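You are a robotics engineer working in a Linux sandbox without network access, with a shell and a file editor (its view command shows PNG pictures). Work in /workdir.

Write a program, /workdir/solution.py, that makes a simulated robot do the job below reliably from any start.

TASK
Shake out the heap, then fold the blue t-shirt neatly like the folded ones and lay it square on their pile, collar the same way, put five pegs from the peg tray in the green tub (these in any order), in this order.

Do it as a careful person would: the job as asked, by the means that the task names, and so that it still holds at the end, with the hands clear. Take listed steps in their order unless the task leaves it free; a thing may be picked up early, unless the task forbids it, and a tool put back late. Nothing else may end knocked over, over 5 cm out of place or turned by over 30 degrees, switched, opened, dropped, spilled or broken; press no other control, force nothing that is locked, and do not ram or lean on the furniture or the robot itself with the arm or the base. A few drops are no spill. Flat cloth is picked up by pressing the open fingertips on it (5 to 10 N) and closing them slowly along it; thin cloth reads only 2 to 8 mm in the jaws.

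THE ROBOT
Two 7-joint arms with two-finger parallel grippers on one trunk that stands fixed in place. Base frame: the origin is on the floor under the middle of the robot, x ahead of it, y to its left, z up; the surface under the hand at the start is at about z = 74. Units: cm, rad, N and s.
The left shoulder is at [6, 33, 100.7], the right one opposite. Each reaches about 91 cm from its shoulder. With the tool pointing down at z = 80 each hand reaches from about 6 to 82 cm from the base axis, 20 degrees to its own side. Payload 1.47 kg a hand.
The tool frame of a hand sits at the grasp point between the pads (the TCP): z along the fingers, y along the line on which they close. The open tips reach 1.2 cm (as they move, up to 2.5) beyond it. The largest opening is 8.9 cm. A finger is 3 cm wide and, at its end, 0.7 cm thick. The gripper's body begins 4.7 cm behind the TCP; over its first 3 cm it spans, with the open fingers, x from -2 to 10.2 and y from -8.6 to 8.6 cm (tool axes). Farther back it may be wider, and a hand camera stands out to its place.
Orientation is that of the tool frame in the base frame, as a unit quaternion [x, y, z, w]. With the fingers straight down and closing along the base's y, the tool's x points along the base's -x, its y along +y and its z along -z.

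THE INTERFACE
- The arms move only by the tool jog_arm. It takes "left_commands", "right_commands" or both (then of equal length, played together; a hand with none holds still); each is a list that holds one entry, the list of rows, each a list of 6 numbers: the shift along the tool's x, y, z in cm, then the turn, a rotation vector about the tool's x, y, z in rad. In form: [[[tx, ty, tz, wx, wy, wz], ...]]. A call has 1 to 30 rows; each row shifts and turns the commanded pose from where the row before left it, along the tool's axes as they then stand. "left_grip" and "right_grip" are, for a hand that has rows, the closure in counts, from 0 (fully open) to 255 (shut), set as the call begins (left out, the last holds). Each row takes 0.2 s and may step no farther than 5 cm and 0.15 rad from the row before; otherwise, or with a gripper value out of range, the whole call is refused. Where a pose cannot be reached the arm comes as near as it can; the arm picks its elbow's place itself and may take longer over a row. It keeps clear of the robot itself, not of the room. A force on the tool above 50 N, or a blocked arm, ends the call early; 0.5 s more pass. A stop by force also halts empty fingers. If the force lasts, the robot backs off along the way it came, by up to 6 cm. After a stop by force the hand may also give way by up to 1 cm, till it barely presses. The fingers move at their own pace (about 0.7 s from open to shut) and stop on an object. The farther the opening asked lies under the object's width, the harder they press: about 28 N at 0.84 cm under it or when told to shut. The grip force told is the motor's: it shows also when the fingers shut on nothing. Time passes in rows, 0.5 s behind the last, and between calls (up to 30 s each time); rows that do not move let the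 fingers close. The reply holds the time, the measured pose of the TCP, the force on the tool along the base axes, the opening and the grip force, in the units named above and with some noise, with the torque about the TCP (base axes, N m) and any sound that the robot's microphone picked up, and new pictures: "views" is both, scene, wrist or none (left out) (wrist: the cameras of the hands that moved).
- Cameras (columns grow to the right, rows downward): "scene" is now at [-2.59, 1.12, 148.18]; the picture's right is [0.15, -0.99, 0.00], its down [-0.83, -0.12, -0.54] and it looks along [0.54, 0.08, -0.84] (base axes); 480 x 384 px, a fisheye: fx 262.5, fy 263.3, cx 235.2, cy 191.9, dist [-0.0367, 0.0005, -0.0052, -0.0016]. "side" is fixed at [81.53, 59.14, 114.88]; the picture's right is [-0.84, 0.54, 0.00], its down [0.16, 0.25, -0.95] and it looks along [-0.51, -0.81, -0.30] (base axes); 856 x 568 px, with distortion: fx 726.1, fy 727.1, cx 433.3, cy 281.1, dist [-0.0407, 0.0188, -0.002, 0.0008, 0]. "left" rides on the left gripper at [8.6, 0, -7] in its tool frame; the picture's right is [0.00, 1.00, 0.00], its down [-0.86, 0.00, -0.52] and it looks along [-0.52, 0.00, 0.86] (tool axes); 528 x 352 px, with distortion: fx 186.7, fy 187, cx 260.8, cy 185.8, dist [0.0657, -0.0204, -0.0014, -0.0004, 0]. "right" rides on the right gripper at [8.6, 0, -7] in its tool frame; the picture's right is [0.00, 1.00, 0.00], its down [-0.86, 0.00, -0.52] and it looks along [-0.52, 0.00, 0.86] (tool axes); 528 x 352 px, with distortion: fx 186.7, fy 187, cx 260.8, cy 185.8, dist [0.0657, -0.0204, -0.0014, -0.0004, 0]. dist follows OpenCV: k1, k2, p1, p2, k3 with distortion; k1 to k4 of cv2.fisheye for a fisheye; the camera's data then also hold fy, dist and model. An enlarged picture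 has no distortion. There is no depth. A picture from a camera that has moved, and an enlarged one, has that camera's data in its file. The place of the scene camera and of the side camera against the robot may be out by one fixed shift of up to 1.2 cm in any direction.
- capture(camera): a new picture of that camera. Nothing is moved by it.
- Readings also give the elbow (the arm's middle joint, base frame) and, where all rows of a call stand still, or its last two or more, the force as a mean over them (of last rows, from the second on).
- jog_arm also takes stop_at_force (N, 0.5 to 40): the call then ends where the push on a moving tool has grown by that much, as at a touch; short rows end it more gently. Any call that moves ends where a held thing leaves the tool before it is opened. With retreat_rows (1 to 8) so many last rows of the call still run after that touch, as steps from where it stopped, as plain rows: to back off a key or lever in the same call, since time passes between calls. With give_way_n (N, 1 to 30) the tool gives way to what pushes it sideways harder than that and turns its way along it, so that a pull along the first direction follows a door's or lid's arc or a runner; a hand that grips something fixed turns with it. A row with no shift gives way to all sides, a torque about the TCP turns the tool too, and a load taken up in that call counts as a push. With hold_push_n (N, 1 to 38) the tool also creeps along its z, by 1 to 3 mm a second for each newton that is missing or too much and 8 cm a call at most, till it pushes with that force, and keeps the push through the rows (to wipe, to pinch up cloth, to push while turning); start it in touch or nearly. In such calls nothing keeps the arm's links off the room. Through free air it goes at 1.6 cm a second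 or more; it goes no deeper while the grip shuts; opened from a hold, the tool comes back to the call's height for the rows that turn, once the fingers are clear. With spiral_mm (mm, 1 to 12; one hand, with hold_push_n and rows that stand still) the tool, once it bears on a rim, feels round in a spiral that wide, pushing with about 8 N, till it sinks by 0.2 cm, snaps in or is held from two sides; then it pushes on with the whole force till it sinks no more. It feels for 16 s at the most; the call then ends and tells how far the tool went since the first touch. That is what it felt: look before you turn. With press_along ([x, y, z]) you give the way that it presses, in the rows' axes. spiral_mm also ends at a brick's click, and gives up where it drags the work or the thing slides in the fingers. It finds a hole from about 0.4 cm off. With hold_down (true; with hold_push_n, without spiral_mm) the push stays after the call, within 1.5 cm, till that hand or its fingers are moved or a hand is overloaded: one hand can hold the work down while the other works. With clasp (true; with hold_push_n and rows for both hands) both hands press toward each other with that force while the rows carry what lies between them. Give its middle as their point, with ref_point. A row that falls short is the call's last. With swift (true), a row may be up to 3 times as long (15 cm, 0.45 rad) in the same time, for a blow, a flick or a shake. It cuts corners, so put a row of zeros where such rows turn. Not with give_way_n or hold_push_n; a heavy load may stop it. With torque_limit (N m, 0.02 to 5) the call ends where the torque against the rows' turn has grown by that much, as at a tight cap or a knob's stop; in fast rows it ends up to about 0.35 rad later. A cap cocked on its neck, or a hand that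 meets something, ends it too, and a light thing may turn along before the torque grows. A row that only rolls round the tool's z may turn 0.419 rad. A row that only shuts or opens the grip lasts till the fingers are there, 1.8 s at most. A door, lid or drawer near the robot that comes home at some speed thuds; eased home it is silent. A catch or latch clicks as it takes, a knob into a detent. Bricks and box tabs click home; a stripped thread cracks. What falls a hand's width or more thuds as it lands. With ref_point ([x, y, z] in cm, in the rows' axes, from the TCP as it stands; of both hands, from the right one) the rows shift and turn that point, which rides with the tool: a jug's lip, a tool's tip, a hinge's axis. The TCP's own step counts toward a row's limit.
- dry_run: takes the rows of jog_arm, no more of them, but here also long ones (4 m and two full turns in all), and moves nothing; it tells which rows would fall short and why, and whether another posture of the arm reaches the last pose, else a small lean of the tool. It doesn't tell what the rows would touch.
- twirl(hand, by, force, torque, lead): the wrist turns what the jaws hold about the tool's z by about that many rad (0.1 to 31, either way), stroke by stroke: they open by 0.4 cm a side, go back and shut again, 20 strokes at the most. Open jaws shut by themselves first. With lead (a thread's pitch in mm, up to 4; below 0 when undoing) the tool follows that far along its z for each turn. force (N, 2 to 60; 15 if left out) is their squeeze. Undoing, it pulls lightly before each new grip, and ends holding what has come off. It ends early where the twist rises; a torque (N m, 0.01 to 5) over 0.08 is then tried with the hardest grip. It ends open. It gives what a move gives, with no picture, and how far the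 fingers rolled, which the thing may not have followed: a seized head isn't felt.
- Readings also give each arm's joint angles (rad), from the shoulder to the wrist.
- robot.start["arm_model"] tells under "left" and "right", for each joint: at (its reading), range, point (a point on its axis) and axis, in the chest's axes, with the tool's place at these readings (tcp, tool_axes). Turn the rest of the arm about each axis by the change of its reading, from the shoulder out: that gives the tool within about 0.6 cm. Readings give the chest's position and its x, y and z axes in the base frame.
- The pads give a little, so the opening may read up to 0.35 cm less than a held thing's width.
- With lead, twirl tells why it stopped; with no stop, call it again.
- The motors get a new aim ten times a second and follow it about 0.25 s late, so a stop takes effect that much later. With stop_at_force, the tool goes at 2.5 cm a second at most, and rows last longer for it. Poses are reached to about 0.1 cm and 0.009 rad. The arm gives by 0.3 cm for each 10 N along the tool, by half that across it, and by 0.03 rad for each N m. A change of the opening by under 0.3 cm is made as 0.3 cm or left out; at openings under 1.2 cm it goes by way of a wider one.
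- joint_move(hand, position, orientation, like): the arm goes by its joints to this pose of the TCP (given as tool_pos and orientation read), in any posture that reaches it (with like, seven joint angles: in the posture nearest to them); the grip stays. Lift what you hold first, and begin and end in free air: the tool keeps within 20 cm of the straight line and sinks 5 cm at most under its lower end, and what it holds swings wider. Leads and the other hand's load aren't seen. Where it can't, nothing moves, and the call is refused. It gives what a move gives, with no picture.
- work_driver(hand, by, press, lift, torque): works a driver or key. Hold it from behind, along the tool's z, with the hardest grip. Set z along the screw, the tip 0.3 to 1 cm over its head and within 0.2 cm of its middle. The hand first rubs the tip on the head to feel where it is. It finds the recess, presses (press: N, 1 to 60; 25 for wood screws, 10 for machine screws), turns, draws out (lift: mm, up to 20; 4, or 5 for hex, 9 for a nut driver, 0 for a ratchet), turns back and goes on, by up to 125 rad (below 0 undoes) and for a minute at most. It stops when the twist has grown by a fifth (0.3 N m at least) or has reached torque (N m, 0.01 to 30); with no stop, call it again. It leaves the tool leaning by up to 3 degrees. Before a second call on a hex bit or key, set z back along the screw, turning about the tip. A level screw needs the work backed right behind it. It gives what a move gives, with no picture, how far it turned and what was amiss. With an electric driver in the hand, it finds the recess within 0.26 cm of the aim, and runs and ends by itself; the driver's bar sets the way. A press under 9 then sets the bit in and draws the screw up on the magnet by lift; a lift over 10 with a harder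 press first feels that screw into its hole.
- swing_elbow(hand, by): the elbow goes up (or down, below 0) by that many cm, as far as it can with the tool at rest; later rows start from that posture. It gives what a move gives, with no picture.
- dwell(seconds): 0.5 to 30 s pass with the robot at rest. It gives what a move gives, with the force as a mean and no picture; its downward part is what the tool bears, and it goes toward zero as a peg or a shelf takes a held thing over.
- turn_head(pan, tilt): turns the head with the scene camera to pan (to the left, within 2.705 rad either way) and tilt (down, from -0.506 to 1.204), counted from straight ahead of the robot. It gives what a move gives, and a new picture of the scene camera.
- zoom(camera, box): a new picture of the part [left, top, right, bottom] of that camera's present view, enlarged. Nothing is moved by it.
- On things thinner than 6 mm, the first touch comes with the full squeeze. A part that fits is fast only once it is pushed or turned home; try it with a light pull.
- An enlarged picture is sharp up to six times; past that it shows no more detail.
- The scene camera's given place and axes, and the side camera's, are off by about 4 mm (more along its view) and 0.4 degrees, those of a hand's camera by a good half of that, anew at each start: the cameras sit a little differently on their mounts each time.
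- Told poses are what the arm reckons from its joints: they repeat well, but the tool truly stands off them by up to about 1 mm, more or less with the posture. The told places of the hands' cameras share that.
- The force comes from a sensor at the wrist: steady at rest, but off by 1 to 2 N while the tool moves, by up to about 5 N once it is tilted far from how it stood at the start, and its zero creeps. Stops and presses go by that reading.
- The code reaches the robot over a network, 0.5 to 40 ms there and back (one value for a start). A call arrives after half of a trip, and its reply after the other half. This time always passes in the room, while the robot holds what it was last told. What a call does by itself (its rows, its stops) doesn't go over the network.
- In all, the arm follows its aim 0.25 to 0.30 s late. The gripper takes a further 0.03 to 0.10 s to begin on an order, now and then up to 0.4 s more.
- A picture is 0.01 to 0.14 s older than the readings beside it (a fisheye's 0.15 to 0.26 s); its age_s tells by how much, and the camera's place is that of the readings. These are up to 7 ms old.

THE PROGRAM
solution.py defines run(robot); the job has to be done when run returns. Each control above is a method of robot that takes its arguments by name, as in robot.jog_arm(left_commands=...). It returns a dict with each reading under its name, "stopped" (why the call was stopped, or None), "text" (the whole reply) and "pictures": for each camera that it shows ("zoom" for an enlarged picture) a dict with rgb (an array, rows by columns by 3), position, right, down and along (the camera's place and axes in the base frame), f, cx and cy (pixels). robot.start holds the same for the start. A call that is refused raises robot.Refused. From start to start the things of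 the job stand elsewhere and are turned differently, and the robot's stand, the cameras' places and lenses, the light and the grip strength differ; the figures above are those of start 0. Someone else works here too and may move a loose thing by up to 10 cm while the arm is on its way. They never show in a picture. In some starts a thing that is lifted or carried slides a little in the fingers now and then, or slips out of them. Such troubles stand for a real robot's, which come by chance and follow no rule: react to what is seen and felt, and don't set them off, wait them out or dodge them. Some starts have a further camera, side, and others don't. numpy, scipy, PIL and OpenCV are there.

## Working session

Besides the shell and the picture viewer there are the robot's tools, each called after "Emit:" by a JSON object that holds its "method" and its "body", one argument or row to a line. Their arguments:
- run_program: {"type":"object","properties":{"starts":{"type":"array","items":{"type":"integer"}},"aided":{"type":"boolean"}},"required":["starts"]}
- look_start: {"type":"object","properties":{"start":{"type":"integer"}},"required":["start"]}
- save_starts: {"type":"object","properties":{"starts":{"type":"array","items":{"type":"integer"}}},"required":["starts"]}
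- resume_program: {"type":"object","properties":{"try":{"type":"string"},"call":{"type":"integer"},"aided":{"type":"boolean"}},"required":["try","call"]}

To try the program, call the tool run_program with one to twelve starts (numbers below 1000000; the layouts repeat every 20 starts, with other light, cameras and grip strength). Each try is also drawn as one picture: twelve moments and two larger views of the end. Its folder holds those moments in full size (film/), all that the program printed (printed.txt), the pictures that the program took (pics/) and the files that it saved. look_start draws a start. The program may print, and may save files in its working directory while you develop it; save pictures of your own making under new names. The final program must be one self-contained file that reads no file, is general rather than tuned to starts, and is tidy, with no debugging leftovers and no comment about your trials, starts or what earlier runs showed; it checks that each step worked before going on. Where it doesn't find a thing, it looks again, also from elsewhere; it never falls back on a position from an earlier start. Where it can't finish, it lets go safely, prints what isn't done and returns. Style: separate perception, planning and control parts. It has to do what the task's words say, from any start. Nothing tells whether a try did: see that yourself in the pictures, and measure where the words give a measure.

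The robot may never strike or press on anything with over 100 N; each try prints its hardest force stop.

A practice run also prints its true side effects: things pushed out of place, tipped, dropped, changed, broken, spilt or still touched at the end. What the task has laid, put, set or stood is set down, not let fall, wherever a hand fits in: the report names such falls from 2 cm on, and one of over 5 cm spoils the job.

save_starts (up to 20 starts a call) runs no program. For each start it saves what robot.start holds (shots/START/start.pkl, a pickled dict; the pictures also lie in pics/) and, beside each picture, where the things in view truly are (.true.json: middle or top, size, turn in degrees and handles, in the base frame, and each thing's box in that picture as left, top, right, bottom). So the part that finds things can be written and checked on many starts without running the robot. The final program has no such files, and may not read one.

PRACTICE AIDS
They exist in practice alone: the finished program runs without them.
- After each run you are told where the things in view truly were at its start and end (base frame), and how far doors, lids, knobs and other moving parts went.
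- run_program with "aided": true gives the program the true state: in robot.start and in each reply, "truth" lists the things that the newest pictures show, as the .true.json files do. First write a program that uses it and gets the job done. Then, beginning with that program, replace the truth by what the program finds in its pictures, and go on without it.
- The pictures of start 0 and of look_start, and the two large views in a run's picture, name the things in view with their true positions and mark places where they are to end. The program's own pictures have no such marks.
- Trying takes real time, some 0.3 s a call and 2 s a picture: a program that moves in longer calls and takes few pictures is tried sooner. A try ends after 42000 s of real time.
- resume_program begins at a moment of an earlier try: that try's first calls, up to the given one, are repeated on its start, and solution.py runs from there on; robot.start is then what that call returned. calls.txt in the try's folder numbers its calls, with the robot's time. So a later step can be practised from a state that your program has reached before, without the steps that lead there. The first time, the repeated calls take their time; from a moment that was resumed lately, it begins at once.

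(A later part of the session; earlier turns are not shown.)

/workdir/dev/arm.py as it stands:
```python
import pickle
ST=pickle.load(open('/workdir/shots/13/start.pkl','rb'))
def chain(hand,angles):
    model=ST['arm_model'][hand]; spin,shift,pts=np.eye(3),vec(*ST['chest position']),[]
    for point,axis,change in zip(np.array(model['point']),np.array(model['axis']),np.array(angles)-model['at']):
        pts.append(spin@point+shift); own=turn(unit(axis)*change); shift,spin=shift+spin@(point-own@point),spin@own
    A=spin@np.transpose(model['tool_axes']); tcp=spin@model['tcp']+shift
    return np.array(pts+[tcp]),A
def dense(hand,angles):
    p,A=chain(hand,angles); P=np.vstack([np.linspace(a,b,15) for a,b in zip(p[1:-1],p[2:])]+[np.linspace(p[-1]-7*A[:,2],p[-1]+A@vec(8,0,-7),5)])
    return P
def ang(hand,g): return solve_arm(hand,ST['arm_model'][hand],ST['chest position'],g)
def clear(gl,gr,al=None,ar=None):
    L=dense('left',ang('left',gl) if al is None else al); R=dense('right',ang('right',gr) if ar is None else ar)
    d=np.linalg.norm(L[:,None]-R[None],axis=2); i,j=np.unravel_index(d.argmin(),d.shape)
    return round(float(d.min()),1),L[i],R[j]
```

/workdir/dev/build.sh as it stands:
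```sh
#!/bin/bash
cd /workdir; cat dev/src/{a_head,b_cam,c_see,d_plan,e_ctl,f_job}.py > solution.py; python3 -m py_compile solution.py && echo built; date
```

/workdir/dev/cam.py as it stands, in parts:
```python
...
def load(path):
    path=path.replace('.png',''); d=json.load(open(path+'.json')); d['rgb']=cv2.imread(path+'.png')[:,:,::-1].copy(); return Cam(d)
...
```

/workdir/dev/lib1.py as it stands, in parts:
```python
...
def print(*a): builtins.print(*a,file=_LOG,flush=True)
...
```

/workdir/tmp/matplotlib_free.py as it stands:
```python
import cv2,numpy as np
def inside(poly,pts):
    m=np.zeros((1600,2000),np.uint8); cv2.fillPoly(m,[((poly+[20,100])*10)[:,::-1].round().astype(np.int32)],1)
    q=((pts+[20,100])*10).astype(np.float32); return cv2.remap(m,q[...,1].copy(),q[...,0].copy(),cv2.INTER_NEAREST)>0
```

Emit:
{"method": "save_starts", "body": {
  "starts": [20,21,22,23,24,25,26,27,28,29,30,31,32,33,34,35,36,37,38,39]
}}

```text
shots/20: start.pkl, pics/000_scene.true.json, pics/000_right.true.json, pics/000_left.true.json, pics/000_side.true.json
shots/21: start.pkl, pics/000_scene.true.json, pics/000_right.true.json, pics/000_left.true.json, pics/000_side.true.json
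shots/22: start.pkl, pics/000_scene.true.json, pics/000_right.true.json, pics/000_left.true.json, pics/000_side.true.json
shots/23: start.pkl, pics/000_scene.true.json, pics/000_right.true.json, pics/000_left.true.json, pics/000_side.true.json
shots/24: start.pkl, pics/000_scene.true.json, pics/000_right.true.json, pics/000_left.true.json, pics/000_side.true.json
shots/25: start.pkl, pics/000_scene.true.json, pics/000_right.true.json, pics/000_left.true.json, pics/000_side.true.json
shots/26: start.pkl, pics/000_scene.true.json, pics/000_right.true.json, pics/000_left.true.json, pics/000_side.true.json
shots/27: start.pkl, pics/000_scene.true.json, pics/000_right.true.json, pics/000_left.true.json, pics/000_side.true.json
shots/28: start.pkl, pics/000_scene.true.json, pics/000_right.true.json, pics/000_left.true.json, pics/000_side.true.json
shots/29: start.pkl, pics/000_scene.true.json, pics/000_right.true.json, pics/000_left.true.json, pics/000_side.true.json
shots/30: start.pkl, pics/000_scene.true.json, pics/000_right.true.json, pics/000_left.true.json, pics/000_side.true.json
shots/31: start.pkl, pics/000_scene.true.json, pics/000_right.true.json, pics/000_left.true.json, pics/000_side.true.json
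shots/32: start.pkl, pics/000_scene.true.json, pics/000_right.true.json, pics/000_left.true.json, pics/000_side.true.json
shots/33: start.pkl, pics/000_scene.true.json, pics/000_right.true.json, pics/000_left.true.json, pics/000_side.true.json
shots/34: start.pkl, pics/000_scene.true.json, pics/000_right.true.json, pics/000_left.true.json, pics/000_side.true.json
shots/35: start.pkl, pics/000_scene.true.json, pics/000_right.true.json, pics/000_left.true.json, pics/000_side.true.json
shots/36: start.pkl, pics/000_scene.true.json, pics/000_right.true.json, pics/000_left.true.json, pics/000_side.true.json
shots/37: start.pkl, pics/000_scene.true.json, pics/000_right.true.json, pics/000_left.true.json, pics/000_side.true.json
shots/38: start.pkl, pics/000_scene.true.json, pics/000_right.true.json, pics/000_left.true.json, pics/000_side.true.json
shots/39: start.pkl, pics/000_scene.true.json, pics/000_right.true.json, pics/000_left.true.json, pics/000_side.true.json
```

```bash
cd /workdir && python3 - <<'EOF'
import pickle
for k in range(20):
    a,b=[pickle.load(open(f'shots/{j}/start.pkl','rb'))['right_tool_pos'] for j in (k,k+20)]
    print(k+20,a,b,int(abs(b[0])*100)%4)
EOF
(V=1 CHECK=1 python3 dev/fake.py swap 2>&1 | grep -E "FAKE (close|tight)|Trace|Error|TROUBLE|Not done|rows" | cut -c1-220) ; (V=0 CHECK=1 python3 dev/fake.py swap 2>&1 | grep -E "FAKE (close|tight)|Trace|Error|TROUBLE|Not done|rows" | cut -c1-220)
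```

```text
20 [38.7, -39.38, 110.88] [32.78, -43.93, 104.5] 2
21 [34.16, -41.07, 111.0] [34.4, -40.86, 111.85] 0
22 [40.87, -39.75, 106.88] [40.18, -36.39, 103.46] 2
23 [35.27, -47.43, 101.78] [39.78, -44.77, 108.4] 2
24 [36.31, -39.18, 109.3] [41.75, -36.59, 110.36] 3
25 [39.86, -42.7, 109.22] [31.37, -38.5, 109.5] 1
26 [33.91, -46.0, 111.96] [38.61, -44.74, 110.34] 1
27 [44.18, -46.42, 104.65] [42.36, -44.94, 105.9] 0
28 [41.16, -42.38, 111.94] [33.4, -39.71, 112.62] 0
29 [35.93, -29.11, 109.84] [34.19, -39.49, 109.31] 3
30 [34.16, -47.47, 112.53] [41.25, -44.62, 111.74] 1
31 [36.42, -52.74, 109.46] [28.58, -43.03, 103.25] 2
32 [36.61, -28.24, 111.25] [42.3, -41.74, 101.94] 2
33 [39.54, -50.41, 111.13] [36.74, -43.67, 109.81] 2
34 [38.26, -26.06, 111.31] [40.03, -39.58, 108.74] 3
35 [35.79, -39.61, 109.51] [31.75, -40.19, 106.03] 3
36 [38.43, -51.28, 108.06] [36.57, -52.61, 108.76] 1
37 [40.0, -37.16, 111.95] [48.53, -42.37, 102.63] 1
38 [34.65, -42.74, 105.2] [37.13, -41.18, 111.73] 1
39 [27.47, -37.3, 105.17] [28.69, -36.29, 104.15] 1
   FAKE tight left [75.9 21.  99.  -3.1  0.   0. ] 0.0 j 7 0.12
   FAKE close (10.9, array([ 33.3,  28.9, 123. ]), array([ 29.5,  21. , 116.5]), {'left': array([75.9, 21. , 99. , -3.1,  0. ,  0. ]), 'right': array([29.5, 21. , 99. ,  0. ,  0. ,  0. ])})
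   FAKE close (11.1, array([50.3, -5. , 96.8]), array([61.3, -6.3, 96.9]), {'left': array([ 45.5, -10.3,  86.7,   0.3,   0.4,   0. ]), 'right': array([61.3, -6.3, 83.7,  0. ,  0. ,  0. ])})
   FAKE close (11.4, array([ 58.2,  24.9, 100.1]), array([49.2, 24. , 93.1]), {'left': array([61.4, 24.3, 78.5,  0. ,  0. ,  0. ]), 'right': array([43.9, 27.8, 82.5,  0.1,  0.5,  0. ])})
   FAKE tight left [31.  37.6 74.5  0.   0.   0.2] 0.0 j 4 0.15
   FAKE close (12.9, array([49. , -2.6, 95.6]), array([61.9, -2.3, 95.6]), {'left': array([41. , -2.1, 86.2,  0. ,  0. ,  0.1]), 'right': array([61.9, -1.7, 86.2,  0. ,  0. ,  0.1])})
   FAKE close (11.3, array([ 47.1,  11.1, 115.6]), array([ 56.2,   4.3, 116.1]), {'left': array([ 40.2,  15.2, 106.1,  -0.5,   0. ,   0. ]), 'right': array([ 57.2,   5.1, 106.2,  -0.5,   0. ,   0. ])})
   FAKE tight left [31.  37.6 74.5  0.   0.   0.2] 0.0 j 4 0.15
rows 476.9 tray <[52. 60.] 2.9 [39. 34.]>
   FAKE tight right [29.5 21.  99.  -1.6  0.   0. ] 0.0 j 7 0.14
   FAKE close (10.9, array([ 33.3,  28.9, 123. ]), array([ 29.5,  21. , 116.5]), {'left': array([75.9, 21. , 99. , -1.6,  0. ,  0. ]), 'right': array([29.5, 21. , 99. , -1.6,  0. ,  0. ])})
   FAKE close (11.1, array([50.3, -5. , 96.8]), array([61.3, -6.3, 96.9]), {'left': array([ 45.5, -10.3,  86.7,   0.3,   0.4,   0. ]), 'right': array([61.3, -6.3, 83.7,  0. ,  0. ,  0. ])})
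   FAKE close (11.4, array([ 58.2,  24.9, 100.1]), array([49.2, 24. , 93.1]), {'left': array([61.4, 24.3, 78.5,  0. ,  0. ,  0. ]), 'right': array([43.9, 27.8, 82.5,  0.1,  0.5,  0. ])})
   FAKE tight left [31.  37.6 74.5  0.   0.   0.2] 0.0 j 4 0.15
   FAKE close (12.3, array([ 46.3,  11.7, 115.5]), array([ 56.1,   4.4, 116.1]), {'left': array([ 39.4,  15.8, 106. ,  -0.5,   0. ,   0. ]), 'right': array([ 57.2,   5.2, 106.3,  -0.5,   0. ,   0. ])})
   FAKE tight left [31.  37.6 74.5  0.   0.   0.2] 0.0 j 4 0.15
rows 475.9 tray <[52. 60.] 2.9 [39. 34.]>
```

```bash
cd /workdir && bash dev/build.sh && rm -rf dev/src_v5 && cp -r dev/src dev/src_v5
```

```text
built
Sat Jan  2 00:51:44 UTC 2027
```

Emit:
{"method": "run_program", "body": {
  "starts": [21,22,24,25,27,28,31,33,34,35,36,37],
  "aided": true
}}

```text
start 21: the program ran to its end; ended at 559 s after 306 calls; force stops 0; side effects: none; picture: runs/035_start21/film.png
truly, at the start (base frame, cm): blue t-shirt middle [54.7, 19.7, 78.4], its own corners (two of the hem, then the upper outer ends) [[45.2, 18.8, 74.5], [55.7, 21.5, 74.2], [46.7, 7.0, 75.1], [47.7, 25.7, 74.1]], the middle of its top edge [65.6, 16.5, 74.5], 12% lying open; peg middle [35.5, -28.1, 75.3], turned -92.0 degrees; tub top [55.8, -22.6, 74.4], turned -76.0 degrees; peg middle [34.3, -44.0, 75.3], turned -95.0 degrees; peg middle [36.1, -36.2, 75.3], turned -94.0 degrees; peg middle [34.0, -40.0, 75.3], turned -102.0 degrees; peg middle [35.8, -32.1, 75.3], turned -101.0 degrees; peg tray middle [35.3, -36.1, 74.6], turned -97.0 degrees; green tub middle [55.8, -22.6, 77.0], turned -76.0 degrees
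truly, at the end (base frame, cm): blue t-shirt middle [59.8, 61.2, 79.7], its own corners (two of the hem, then the upper outer ends) [[72.2, 65.7, 78.6], [73.5, 55.3, 78.8], [66.9, 64.7, 79.0], [60.8, 59.2, 78.8]], the middle of its top edge [78.5, 61.4, 78.7], 29% lying open; peg middle [56.5, -25.7, 75.2], turned -80.0 degrees; tub top [55.8, -22.6, 74.4], turned -76.0 degrees; peg middle [54.9, -18.2, 75.2], turned -77.0 degrees; peg middle [55.9, -21.9, 75.2], turned -77.0 degrees; peg middle [56.3, -24.0, 75.1], turned 16.0 degrees; peg middle [55.2, -20.0, 75.1], turned -170.0 degrees; peg tray middle [35.3, -36.1, 74.6], turned -97.0 degrees; green tub middle [55.8, -22.6, 77.0], turned -76.0 degrees; folded t-shirt middle [60.6, 61.4, 77.4], turned -88.0 degrees; folded t-shirt middle [61.7, 61.9, 75.4], turned -89.0 degrees; linen tray middle [61.0, 61.5, 74.6], turned -88.0 degrees

start 22: the program ran to its end; ended at 523 s after 288 calls; force stops 0; side effects: none; picture: runs/035_start22/film.png
truly, at the start (base frame, cm): blue t-shirt middle [54.7, 19.7, 78.4], its own corners (two of the hem, then the upper outer ends) [[45.2, 18.8, 74.5], [55.7, 21.5, 74.2], [46.7, 7.0, 75.1], [47.7, 25.6, 74.1]], the middle of its top edge [65.6, 16.5, 74.5], 12% lying open; peg middle [37.7, -27.6, 75.3], turned -82.0 degrees; tub top [53.8, -26.7, 74.4], turned -91.0 degrees; peg middle [35.4, -19.7, 75.3], turned -80.0 degrees; peg middle [37.6, -35.6, 75.3], turned -83.0 degrees; peg middle [36.6, -23.7, 75.3], turned -89.0 degrees; peg middle [36.5, -31.7, 75.3], turned -90.0 degrees; peg tray middle [36.9, -27.6, 74.6], turned -85.0 degrees; green tub middle [53.8, -26.7, 77.0], turned -91.0 degrees
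truly, at the end (base frame, cm): blue t-shirt middle [49.7, 62.0, 79.8], its own corners (two of the hem, then the upper outer ends) [[63.1, 65.0, 78.6], [59.6, 49.4, 80.7], [56.7, 64.6, 80.0], [49.9, 60.6, 79.0]], the middle of its top edge [68.5, 61.7, 79.1], 28% lying open; peg middle [53.7, -30.0, 75.2], turned -99.0 degrees; tub top [53.8, -26.7, 74.4], turned -91.0 degrees; peg middle [53.8, -23.5, 75.2], turned -88.0 degrees; peg middle [53.9, -26.1, 75.2], turned -90.0 degrees; peg middle [53.9, -28.0, 75.1], turned 4.0 degrees; peg middle [53.8, -24.8, 76.5], turned -93.0 degrees; peg tray middle [36.9, -27.6, 74.6], turned -85.0 degrees; green tub middle [53.8, -26.7, 77.0], turned -91.0 degrees; folded t-shirt middle [50.9, 62.7, 77.4], turned -93.0 degrees; folded t-shirt middle [52.2, 62.5, 75.4], turned -93.0 degrees; linen tray middle [51.3, 62.7, 74.6], turned -93.0 degrees

start 24: the program ran to its end; ended at 490 s after 264 calls; force stops 0; side effects: none; picture: runs/035_start24/film.png
truly, at the start (base frame, cm): blue t-shirt middle [56.3, 15.1, 78.4], its own corners (two of the hem, then the upper outer ends) [[65.8, 16.0, 74.5], [55.3, 13.3, 74.2], [64.3, 27.8, 75.1], [63.3, 9.2, 74.1]], the middle of its top edge [45.4, 18.3, 74.5], 12% lying open; peg middle [40.8, -26.9, 75.3], turned -85.0 degrees; tub top [57.5, -28.2, 74.4], turned -84.0 degrees; peg middle [39.9, -23.0, 75.3], turned -92.0 degrees; peg middle [40.2, -35.0, 75.3], turned -86.0 degrees; peg middle [39.3, -31.0, 75.3], turned -93.0 degrees; peg middle [39.0, -19.0, 75.3], turned -83.0 degrees; peg tray middle [40.0, -27.0, 74.6], turned -88.0 degrees; green tub middle [57.5, -28.2, 77.0], turned -84.0 degrees
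truly, at the end (base frame, cm): blue t-shirt middle [47.3, 61.3, 79.8], its own corners (two of the hem, then the upper outer ends) [[60.0, 67.2, 78.6], [57.2, 49.6, 80.3], [56.0, 64.6, 79.1], [46.6, 60.4, 79.3]], the middle of its top edge [65.5, 64.6, 78.7], 27% lying open; peg middle [57.8, -31.3, 75.2], turned -86.0 degrees; tub top [57.5, -28.2, 74.4], turned -84.0 degrees; peg middle [57.1, -23.8, 75.2], turned -76.0 degrees; peg middle [57.9, -28.0, 75.2], turned -84.0 degrees; peg middle [57.8, -29.7, 76.1], turned -81.0 degrees; peg middle [57.6, -26.4, 75.1], turned -170.0 degrees; peg tray middle [40.0, -27.0, 74.6], turned -88.0 degrees; folded t-shirt middle [48.7, 62.1, 77.4], turned -89.0 degrees; green tub middle [57.5, -28.2, 77.0], turned -84.0 degrees; folded t-shirt middle [49.9, 62.4, 75.4], turned -89.0 degrees; linen tray middle [49.1, 62.1, 74.6], turned -89.0 degrees

start 25: the program ran to its end; ended at 514 s after 287 calls; force stops 0; side effects: none; picture: runs/035_start25/film.png
truly, at the start (base frame, cm): blue t-shirt middle [49.7, 14.7, 78.4], its own corners (two of the hem, then the upper outer ends) [[40.2, 13.8, 74.5], [50.7, 16.5, 74.2], [41.7, 2.0, 75.1], [42.7, 20.6, 74.1]], the middle of its top edge [60.6, 11.5, 74.5], 12% lying open; peg middle [33.9, -28.7, 75.3], turned 91.0 degrees; tub top [51.7, -33.4, 74.4], turned -92.0 degrees; peg middle [34.5, -44.7, 75.3], turned 94.0 degrees; peg middle [33.7, -40.7, 75.3], turned 85.0 degrees; peg middle [33.0, -36.7, 75.3], turned 92.0 degrees; peg middle [34.6, -32.7, 75.3], turned 84.0 degrees; peg tray middle [33.8, -36.7, 74.6], turned 89.0 degrees; green tub middle [51.7, -33.4, 77.0], turned -92.0 degrees
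truly, at the end (base frame, cm): blue t-shirt middle [46.9, 57.6, 79.7], its own corners (two of the hem, then the upper outer ends) [[59.9, 60.7, 78.6], [57.7, 46.8, 79.7], [54.3, 61.8, 79.8], [48.1, 53.9, 78.5]], the middle of its top edge [65.6, 55.4, 78.7], 29% lying open; peg middle [51.6, -36.8, 75.2], turned 92.0 degrees; tub top [51.7, -33.4, 74.4], turned -92.0 degrees; peg middle [51.6, -30.3, 75.2], turned 87.0 degrees; peg middle [51.9, -33.2, 75.2], turned 88.0 degrees; peg middle [51.8, -34.9, 76.1], turned 87.0 degrees; peg middle [51.7, -31.7, 76.3], turned 92.0 degrees; folded t-shirt middle [48.5, 57.7, 77.4], turned -98.0 degrees; green tub middle [51.7, -33.4, 77.0], turned -92.0 degrees; folded t-shirt middle [49.7, 57.0, 75.4], turned -98.0 degrees; peg tray middle [33.8, -36.7, 74.6], turned 89.0 degrees; linen tray middle [48.9, 57.7, 74.6], turned -98.0 degrees

start 27: the program ran to its end; ended at 226 s after 116 calls; force stops 0; side effects: none; picture: runs/035_start27/film.png
truly, at the start (base frame, cm): blue t-shirt middle [51.3, 5.2, 78.4], its own corners (two of the hem, then the upper outer ends) [[60.8, 6.1, 74.5], [50.3, 3.3, 74.2], [59.3, 17.8, 75.1], [58.3, -0.8, 74.1]], the middle of its top edge [40.4, 8.3, 74.5], 12% lying open; peg middle [32.7, -45.8, 75.3], turned -84.0 degrees; tub top [49.8, -33.6, 74.4], turned -105.0 degrees; peg middle [31.6, -41.8, 75.3], turned -91.0 degrees; peg middle [30.9, -29.9, 75.3], turned -81.0 degrees; peg middle [33.0, -37.7, 75.3], turned -83.0 degrees; peg middle [31.9, -33.8, 75.3], turned -90.0 degrees; green tub middle [49.8, -33.6, 77.0], turned -105.0 degrees; peg tray middle [32.2, -37.8, 74.6], turned -86.0 degrees
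truly, at the end (base frame, cm): blue t-shirt middle [57.3, 7.3, 75.9], its own corners (two of the hem, then the upper outer ends) [[68.3, -9.0, 74.6], [67.1, -7.9, 77.7], [36.7, 24.8, 76.7], [64.8, 18.1, 75.1]], the middle of its top edge [64.0, 19.3, 78.1], 29% lying open; peg middle [32.7, -45.8, 75.3], turned -84.0 degrees; tub top [49.8, -33.6, 74.4], turned -105.0 degrees; peg middle [31.6, -41.8, 75.3], turned -91.0 degrees; peg middle [30.9, -29.9, 75.3], turned -81.0 degrees; peg middle [33.0, -37.7, 75.3], turned -83.0 degrees; peg middle [31.9, -33.8, 75.3], turned -90.0 degrees; folded t-shirt middle [50.9, 52.7, 77.4], turned -88.0 degrees; green tub middle [49.8, -33.6, 77.0], turned -105.0 degrees; folded t-shirt middle [52.1, 53.1, 75.4], turned -88.0 degrees; linen tray middle [51.4, 52.7, 74.6], turned -88.0 degrees; peg tray middle [32.2, -37.8, 74.6], turned -86.0 degrees
Not done: DEV front end took too long
Not done: the shirt is not on the pile, and so the pegs are left in their tray

start 28: the program ran to its end; ended at 195 s after 98 calls; force stops 0; side effects: none; picture: runs/035_start28/film.png
truly, at the start (base frame, cm): blue t-shirt middle [56.3, 10.2, 78.4], its own corners (two of the hem, then the upper outer ends) [[65.8, 11.1, 74.5], [55.3, 8.3, 74.2], [64.3, 22.8, 75.1], [63.3, 4.2, 74.1]], the middle of its top edge [45.4, 13.3, 74.5], 12% lying open; peg middle [41.1, -33.0, 75.3], turned -88.0 degrees; tub top [59.4, -32.5, 74.4], turned -83.0 degrees; peg middle [40.4, -29.0, 75.3], turned -95.0 degrees; peg middle [39.7, -25.0, 75.3], turned -86.0 degrees; peg middle [40.2, -41.0, 75.3], turned -89.0 degrees; peg middle [39.5, -37.0, 75.3], turned -96.0 degrees; peg tray middle [40.3, -33.0, 74.6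], turned -91.0 degrees
truly, at the end (base frame, cm): blue t-shirt middle [59.0, 12.2, 75.9], its own corners (two of the hem, then the upper outer ends) [[71.2, -6.2, 75.8], [70.5, -13.0, 74.2], [48.3, 21.7, 78.0], [45.9, 30.5, 74.7]], the middle of its top edge [73.3, 25.7, 75.0], 32% lying open; peg middle [41.1, -33.0, 75.3], turned -88.0 degrees; tub top [59.4, -32.5, 74.4], turned -83.0 degrees; peg middle [40.4, -29.0, 75.3], turned -95.0 degrees; peg middle [39.7, -25.0, 75.3], turned -86.0 degrees; peg middle [40.2, -41.0, 75.3], turned -89.0 degrees; peg middle [39.5, -37.0, 75.3], turned -96.0 degrees; folded t-shirt middle [49.1, 58.8, 77.4], turned -94.0 degrees; peg tray middle [40.3, -33.0, 74.6], turned -91.0 degrees; folded t-shirt middle [50.4, 58.5, 75.4], turned -95.0 degrees; linen tray middle [49.6, 58.9, 74.6], turned -94.0 degrees; green tub middle [59.4, -32.5, 77.0], turned -83.0 degrees
Not done: DEV front end took too long
Not done: the shirt is not on the pile, and so the pegs are left in their tray

start 31: the program ran to its end; ended at 556 s after 297 calls; force stops 0; side effects: none; picture: runs/035_start31/film.png
truly, at the start (base frame, cm): blue t-shirt middle [54.7, 4.7, 78.4], its own corners (two of the hem, then the upper outer ends) [[45.2, 3.8, 74.5], [55.7, 6.5, 74.2], [46.7, -8.0, 75.1], [47.7, 10.6, 74.1]], the middle of its top edge [65.6, 1.5, 74.5], 12% lying open; peg middle [36.7, -58.8, 75.3], turned 89.0 degrees; tub top [55.1, -38.9, 74.4], turned -87.0 degrees; peg middle [37.9, -46.9, 75.3], turned 79.0 degrees; peg middle [36.3, -54.8, 75.3], turned 80.0 degrees; peg middle [35.9, -50.7, 75.3], turned 87.0 degrees; peg middle [37.5, -42.8, 75.3], turned 86.0 degrees; peg tray middle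 [36.7, -50.8, 74.6], turned 84.0 degrees; green tub middle [55.1, -38.9, 77.0], turned -87.0 degrees
truly, at the end (base frame, cm): blue t-shirt middle [55.4, 46.7, 79.7], its own corners (two of the hem, then the upper outer ends) [[67.7, 52.5, 78.6], [67.2, 36.5, 80.4], [62.6, 50.6, 78.7], [55.0, 44.0, 78.5]], the middle of its top edge [73.9, 49.1, 78.6], 28% lying open; peg middle [55.2, -42.5, 75.2], turned 94.0 degrees; tub top [55.1, -38.9, 74.4], turned -87.0 degrees; peg middle [55.2, -35.5, 75.2], turned 85.0 degrees; peg middle [55.2, -39.6, 75.2], turned 86.0 degrees; peg middle [54.8, -41.0, 75.2], turned 90.0 degrees; peg middle [55.0, -37.9, 75.2], turned 85.0 degrees; folded t-shirt middle [57.6, 47.4, 77.4], turned -87.0 degrees; green tub middle [55.1, -38.9, 77.0], turned -87.0 degrees; folded t-shirt middle [58.7, 48.0, 75.4], turned -87.0 degrees; linen tray middle [58.0, 47.5, 74.6], turned -87.0 degrees; peg tray middle [36.7, -50.8, 74.6], turned 84.0 degrees

start 33: the program ran to its end; ended at 571 s after 337 calls; force stops 0; side effects: ts linen was pushed out of place; picture: runs/035_start33/film.png
truly, at the start (base frame, cm): blue t-shirt middle [54.7, 9.7, 78.4], its own corners (two of the hem, then the upper outer ends) [[45.2, 8.8, 74.5], [55.7, 11.5, 74.2], [46.7, -3.0, 75.1], [47.7, 15.7, 74.1]], the middle of its top edge [65.6, 6.5, 74.5], 12% lying open; peg middle [40.9, -22.3, 75.3], turned 77.0 degrees; tub top [57.7, -32.7, 74.4], turned -94.0 degrees; peg middle [38.1, -29.9, 75.3], turned 78.0 degrees; peg middle [37.7, -38.0, 75.3], turned 80.0 degrees; peg middle [37.9, -34.0, 75.3], turned 71.0 degrees; peg middle [40.7, -26.4, 75.3], turned 70.0 degrees; peg tray middle [38.9, -30.1, 74.6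], turned 75.0 degrees; green tub middle [57.7, -32.7, 77.0], turned -94.0 degrees
truly, at the end (base frame, cm): blue t-shirt middle [54.4, 41.8, 79.8], its own corners (two of the hem, then the upper outer ends) [[49.5, 55.4, 78.6], [67.4, 48.7, 80.3], [53.2, 45.1, 79.1], [56.8, 42.5, 78.7]], the middle of its top edge [56.2, 60.0, 78.6], 29% lying open; peg middle [57.6, -35.9, 75.2], turned 88.0 degrees; tub top [57.7, -32.7, 74.4], turned -94.0 degrees; peg middle [58.0, -29.4, 75.2], turned 83.0 degrees; peg middle [57.9, -32.3, 75.2], turned 84.0 degrees; peg middle [57.4, -33.8, 75.2], turned 87.0 degrees; peg middle [57.7, -30.8, 76.4], turned 88.0 degrees; peg tray middle [38.9, -30.1, 74.6], turned 75.0 degrees; folded t-shirt middle [54.8, 43.0, 77.4], turned -6.0 degrees; folded t-shirt middle [55.4, 44.2, 75.4], turned -7.0 degrees; green tub middle [57.7, -32.7, 77.0], turned -94.0 degrees; linen tray middle [54.8, 43.4, 74.6], turned -6.0 degrees
Not done: the linen tray is not back in its place

start 34: the program ran to its end; ended at 562 s after 312 calls; force stops 0; side effects: ts linen was pushed out of place; picture: runs/035_start34/film.png
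truly, at the start (base frame, cm): blue t-shirt middle [56.3, 15.1, 78.4], its own corners (two of the hem, then the upper outer ends) [[65.8, 16.0, 74.5], [55.3, 13.3, 74.2], [64.3, 27.8, 75.1], [63.3, 9.2, 74.1]], the middle of its top edge [45.4, 18.3, 74.5], 12% lying open; peg middle [35.2, -25.1, 75.3], turned -98.0 degrees; tub top [53.9, -26.2, 74.4], turned -70.0 degrees; peg middle [36.4, -17.1, 75.3], turned -97.0 degrees; peg middle [37.0, -21.1, 75.3], turned -90.0 degrees; peg middle [35.8, -13.1, 75.3], turned -88.0 degrees; peg middle [35.9, -29.1, 75.3], turned -91.0 degrees; green tub middle [53.9, -26.2, 77.0], turned -70.0 degrees; peg tray middle [36.2, -21.1, 74.6], turned -93.0 degrees
truly, at the end (base frame, cm): blue t-shirt middle [40.7, 58.8, 80.2], its own corners (two of the hem, then the upper outer ends) [[35.0, 56.2, 78.6], [34.2, 65.0, 79.9], [49.6, 61.3, 79.0], [43.8, 57.2, 79.0]], the middle of its top edge [61.0, 56.0, 78.6], 27% lying open; peg middle [55.2, -29.7, 75.2], turned -75.0 degrees; tub top [53.9, -26.2, 74.4], turned -70.0 degrees; peg middle [52.9, -22.8, 75.2], turned -70.0 degrees; peg middle [54.3, -26.7, 75.2], turned -67.0 degrees; peg middle [55.0, -28.0, 75.2], turned -70.0 degrees; peg middle [53.3, -24.7, 75.1], turned -162.0 degrees; folded t-shirt middle [46.6, 58.1, 77.4], turned -90.0 degrees; folded t-shirt middle [47.9, 58.2, 75.4], turned -91.0 degrees; green tub middle [53.9, -26.2, 77.0], turned -70.0 degrees; linen tray middle [46.9, 58.1, 74.6], turned -90.0 degrees; peg tray middle [36.2, -21.1, 74.6], turned -93.0 degrees
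Not done: the linen tray is not back in its place

start 35: the program ran to its end; ended at 561 s after 313 calls; force stops 0; side effects: none; picture: runs/035_start35/film.png
truly, at the start (base frame, cm): blue t-shirt middle [54.7, 19.7, 78.4], its own corners (two of the hem, then the upper outer ends) [[45.2, 18.8, 74.5], [55.7, 21.5, 74.2], [46.7, 7.0, 75.1], [47.7, 25.6, 74.1]], the middle of its top edge [65.6, 16.5, 74.5], 12% lying open; peg middle [36.2, -42.1, 75.3], turned 85.0 degrees; tub top [55.6, -23.4, 74.4], turned -104.0 degrees; peg middle [36.0, -34.0, 75.3], turned 83.0 degrees; peg middle [38.2, -26.2, 75.3], turned 82.0 degrees; peg middle [38.3, -30.3, 75.3], turned 75.0 degrees; peg middle [36.1, -38.0, 75.3], turned 76.0 degrees; peg tray middle [36.8, -34.1, 74.6], turned 80.0 degrees; green tub middle [55.6, -23.4, 77.0], turned -104.0 degrees
truly, at the end (base frame, cm): blue t-shirt middle [51.7, 63.5, 79.7], its own corners (two of the hem, then the upper outer ends) [[63.1, 67.8, 78.6], [63.4, 53.2, 79.5], [55.8, 67.3, 78.9], [51.7, 60.4, 78.5]], the middle of its top edge [70.5, 64.0, 78.7], 28% lying open; peg middle [55.1, -26.6, 75.2], turned 78.0 degrees; tub top [55.6, -23.4, 74.4], turned -104.0 degrees; peg middle [56.7, -20.3, 75.2], turned 74.0 degrees; peg middle [55.9, -23.2, 75.2], turned 74.0 degrees; peg middle [55.1, -24.8, 75.1], turned -10.0 degrees; peg middle [56.1, -21.7, 76.3], turned 79.0 degrees; peg tray middle [36.8, -34.1, 74.6], turned 80.0 degrees; green tub middle [55.6, -23.4, 77.0], turned -104.0 degrees; folded t-shirt middle [53.7, 63.5, 77.4], turned -90.0 degrees; folded t-shirt middle [55.0, 63.6, 75.4], turned -91.0 degrees; linen tray middle [54.1, 63.6, 74.6], turned -91.0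 degrees

start 36: the program ran to its end; ended at 507 s after 288 calls; force stops 0; side effects: none; picture: runs/035_start36/film.png
truly, at the start (base frame, cm): blue t-shirt middle [49.7, 9.7, 78.4], its own corners (two of the hem, then the upper outer ends) [[40.2, 8.8, 74.5], [50.7, 11.5, 74.2], [41.7, -3.0, 75.1], [42.7, 15.6, 74.1]], the middle of its top edge [60.6, 6.5, 74.5], 12% lying open; peg middle [35.8, -23.8, 75.3], turned 70.0 degrees; tub top [52.9, -31.2, 74.4], turned -84.0 degrees; peg middle [31.3, -35.0, 75.3], turned 64.0 degrees; peg middle [32.1, -31.0, 75.3], turned 71.0 degrees; peg middle [30.6, -39.0, 75.3], turned 73.0 degrees; peg middle [35.0, -27.9, 75.3], turned 63.0 degrees; peg tray middle [32.8, -31.3, 74.6], turned 68.0 degrees; green tub middle [52.9, -31.2, 77.0], turned -84.0 degrees
truly, at the end (base frame, cm): blue t-shirt middle [45.6, 52.4, 79.7], its own corners (two of the hem, then the upper outer ends) [[58.2, 57.5, 78.6], [54.4, 46.7, 80.2], [51.8, 56.1, 80.0], [46.8, 49.5, 78.5]], the middle of its top edge [64.3, 51.5, 78.6], 28% lying open; peg middle [53.3, -34.4, 75.2], turned 97.0 degrees; tub top [52.9, -31.2, 74.4], turned -84.0 degrees; peg middle [52.7, -28.1, 75.2], turned 94.0 degrees; peg middle [52.6, -30.7, 75.2], turned 93.0 degrees; peg middle [52.5, -32.2, 75.2], turned 98.0 degrees; peg middle [52.7, -30.0, 76.8], turned 96.0 degrees; folded t-shirt middle [47.1, 52.8, 77.4], turned -93.0 degrees; folded t-shirt middle [48.3, 52.6, 75.4], turned -93.0 degrees; green tub middle [52.9, -31.2, 77.0], turned -84.0 degrees; linen tray middle [47.5, 52.8, 74.6], turned -92.0 degrees; peg tray middle [32.8, -31.3, 74.6], turned 68.0 degrees

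start 37: the program ran to its end; ended at 253 s after 124 calls; force stops 0; side effects: none; picture: runs/035_start37/film.png
truly, at the start (base frame, cm): blue t-shirt middle [51.3, 15.2, 78.4], its own corners (two of the hem, then the upper outer ends) [[60.8, 16.1, 74.5], [50.3, 13.3, 74.2], [59.3, 27.8, 75.1], [58.3, 9.2, 74.1]], the middle of its top edge [40.4, 18.3, 74.5], 12% lying open; peg middle [34.7, -27.2, 75.3], turned -81.0 degrees; tub top [54.0, -22.9, 74.4], turned -84.0 degrees; peg middle [32.3, -19.4, 75.3], turned -79.0 degrees; peg middle [34.7, -35.2, 75.3], turned -82.0 degrees; peg middle [33.5, -31.3, 75.3], turned -89.0 degrees; peg middle [33.5, -23.3, 75.3], turned -88.0 degrees; green tub middle [54.0, -22.9, 77.0], turned -84.0 degrees; peg tray middle [33.9, -27.2, 74.6], turned -84.0 degrees; laundry basket middle [79.7, -36.4, 78.0], turned -83.0 degrees
truly, at the end (base frame, cm): blue t-shirt middle [57.2, 19.0, 75.6], its own corners (two of the hem, then the upper outer ends) [[36.6, 11.9, 75.3], [67.5, -1.1, 77.7], [78.9, 23.9, 75.4], [50.4, 27.7, 75.2]], the middle of its top edge [70.5, 29.9, 75.6], 40% lying open; peg middle [34.7, -27.2, 75.3], turned -81.0 degrees; tub top [54.0, -22.9, 74.4], turned -84.0 degrees; peg middle [32.3, -19.4, 75.3], turned -79.0 degrees; peg middle [34.7, -35.2, 75.3], turned -82.0 degrees; peg middle [33.5, -31.3, 75.3], turned -89.0 degrees; peg middle [33.5, -23.3, 75.3], turned -88.0 degrees; folded t-shirt middle [49.9, 62.4, 77.4], turned -93.0 degrees; peg tray middle [33.9, -27.2, 74.6], turned -84.0 degrees; green tub middle [54.0, -22.9, 77.0], turned -84.0 degrees; folded t-shirt middle [51.2, 62.1, 75.4], turned -94.0 degrees; linen tray middle [50.4, 62.4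, 74.6], turned -93.0 degrees
Not done: DEV front end took too long
Not done: the shirt is not on the pile, and so the pegs are left in their tray
```

```bash
cd /workdir; wc -l dev/src/*.py; ls runs | tail -15
```

```text
  142 dev/src/a_head.py
  121 dev/src/b_cam.py
  292 dev/src/c_see.py
  301 dev/src/d_plan.py
  246 dev/src/e_ctl.py
  680 dev/src/f_job.py
 1782 total
033_start6
033_start7
033_start8
035_start21
035_start22
035_start24
035_start25
035_start27
035_start28
035_start31
035_start33
035_start34
035_start35
035_start36
035_start37
```

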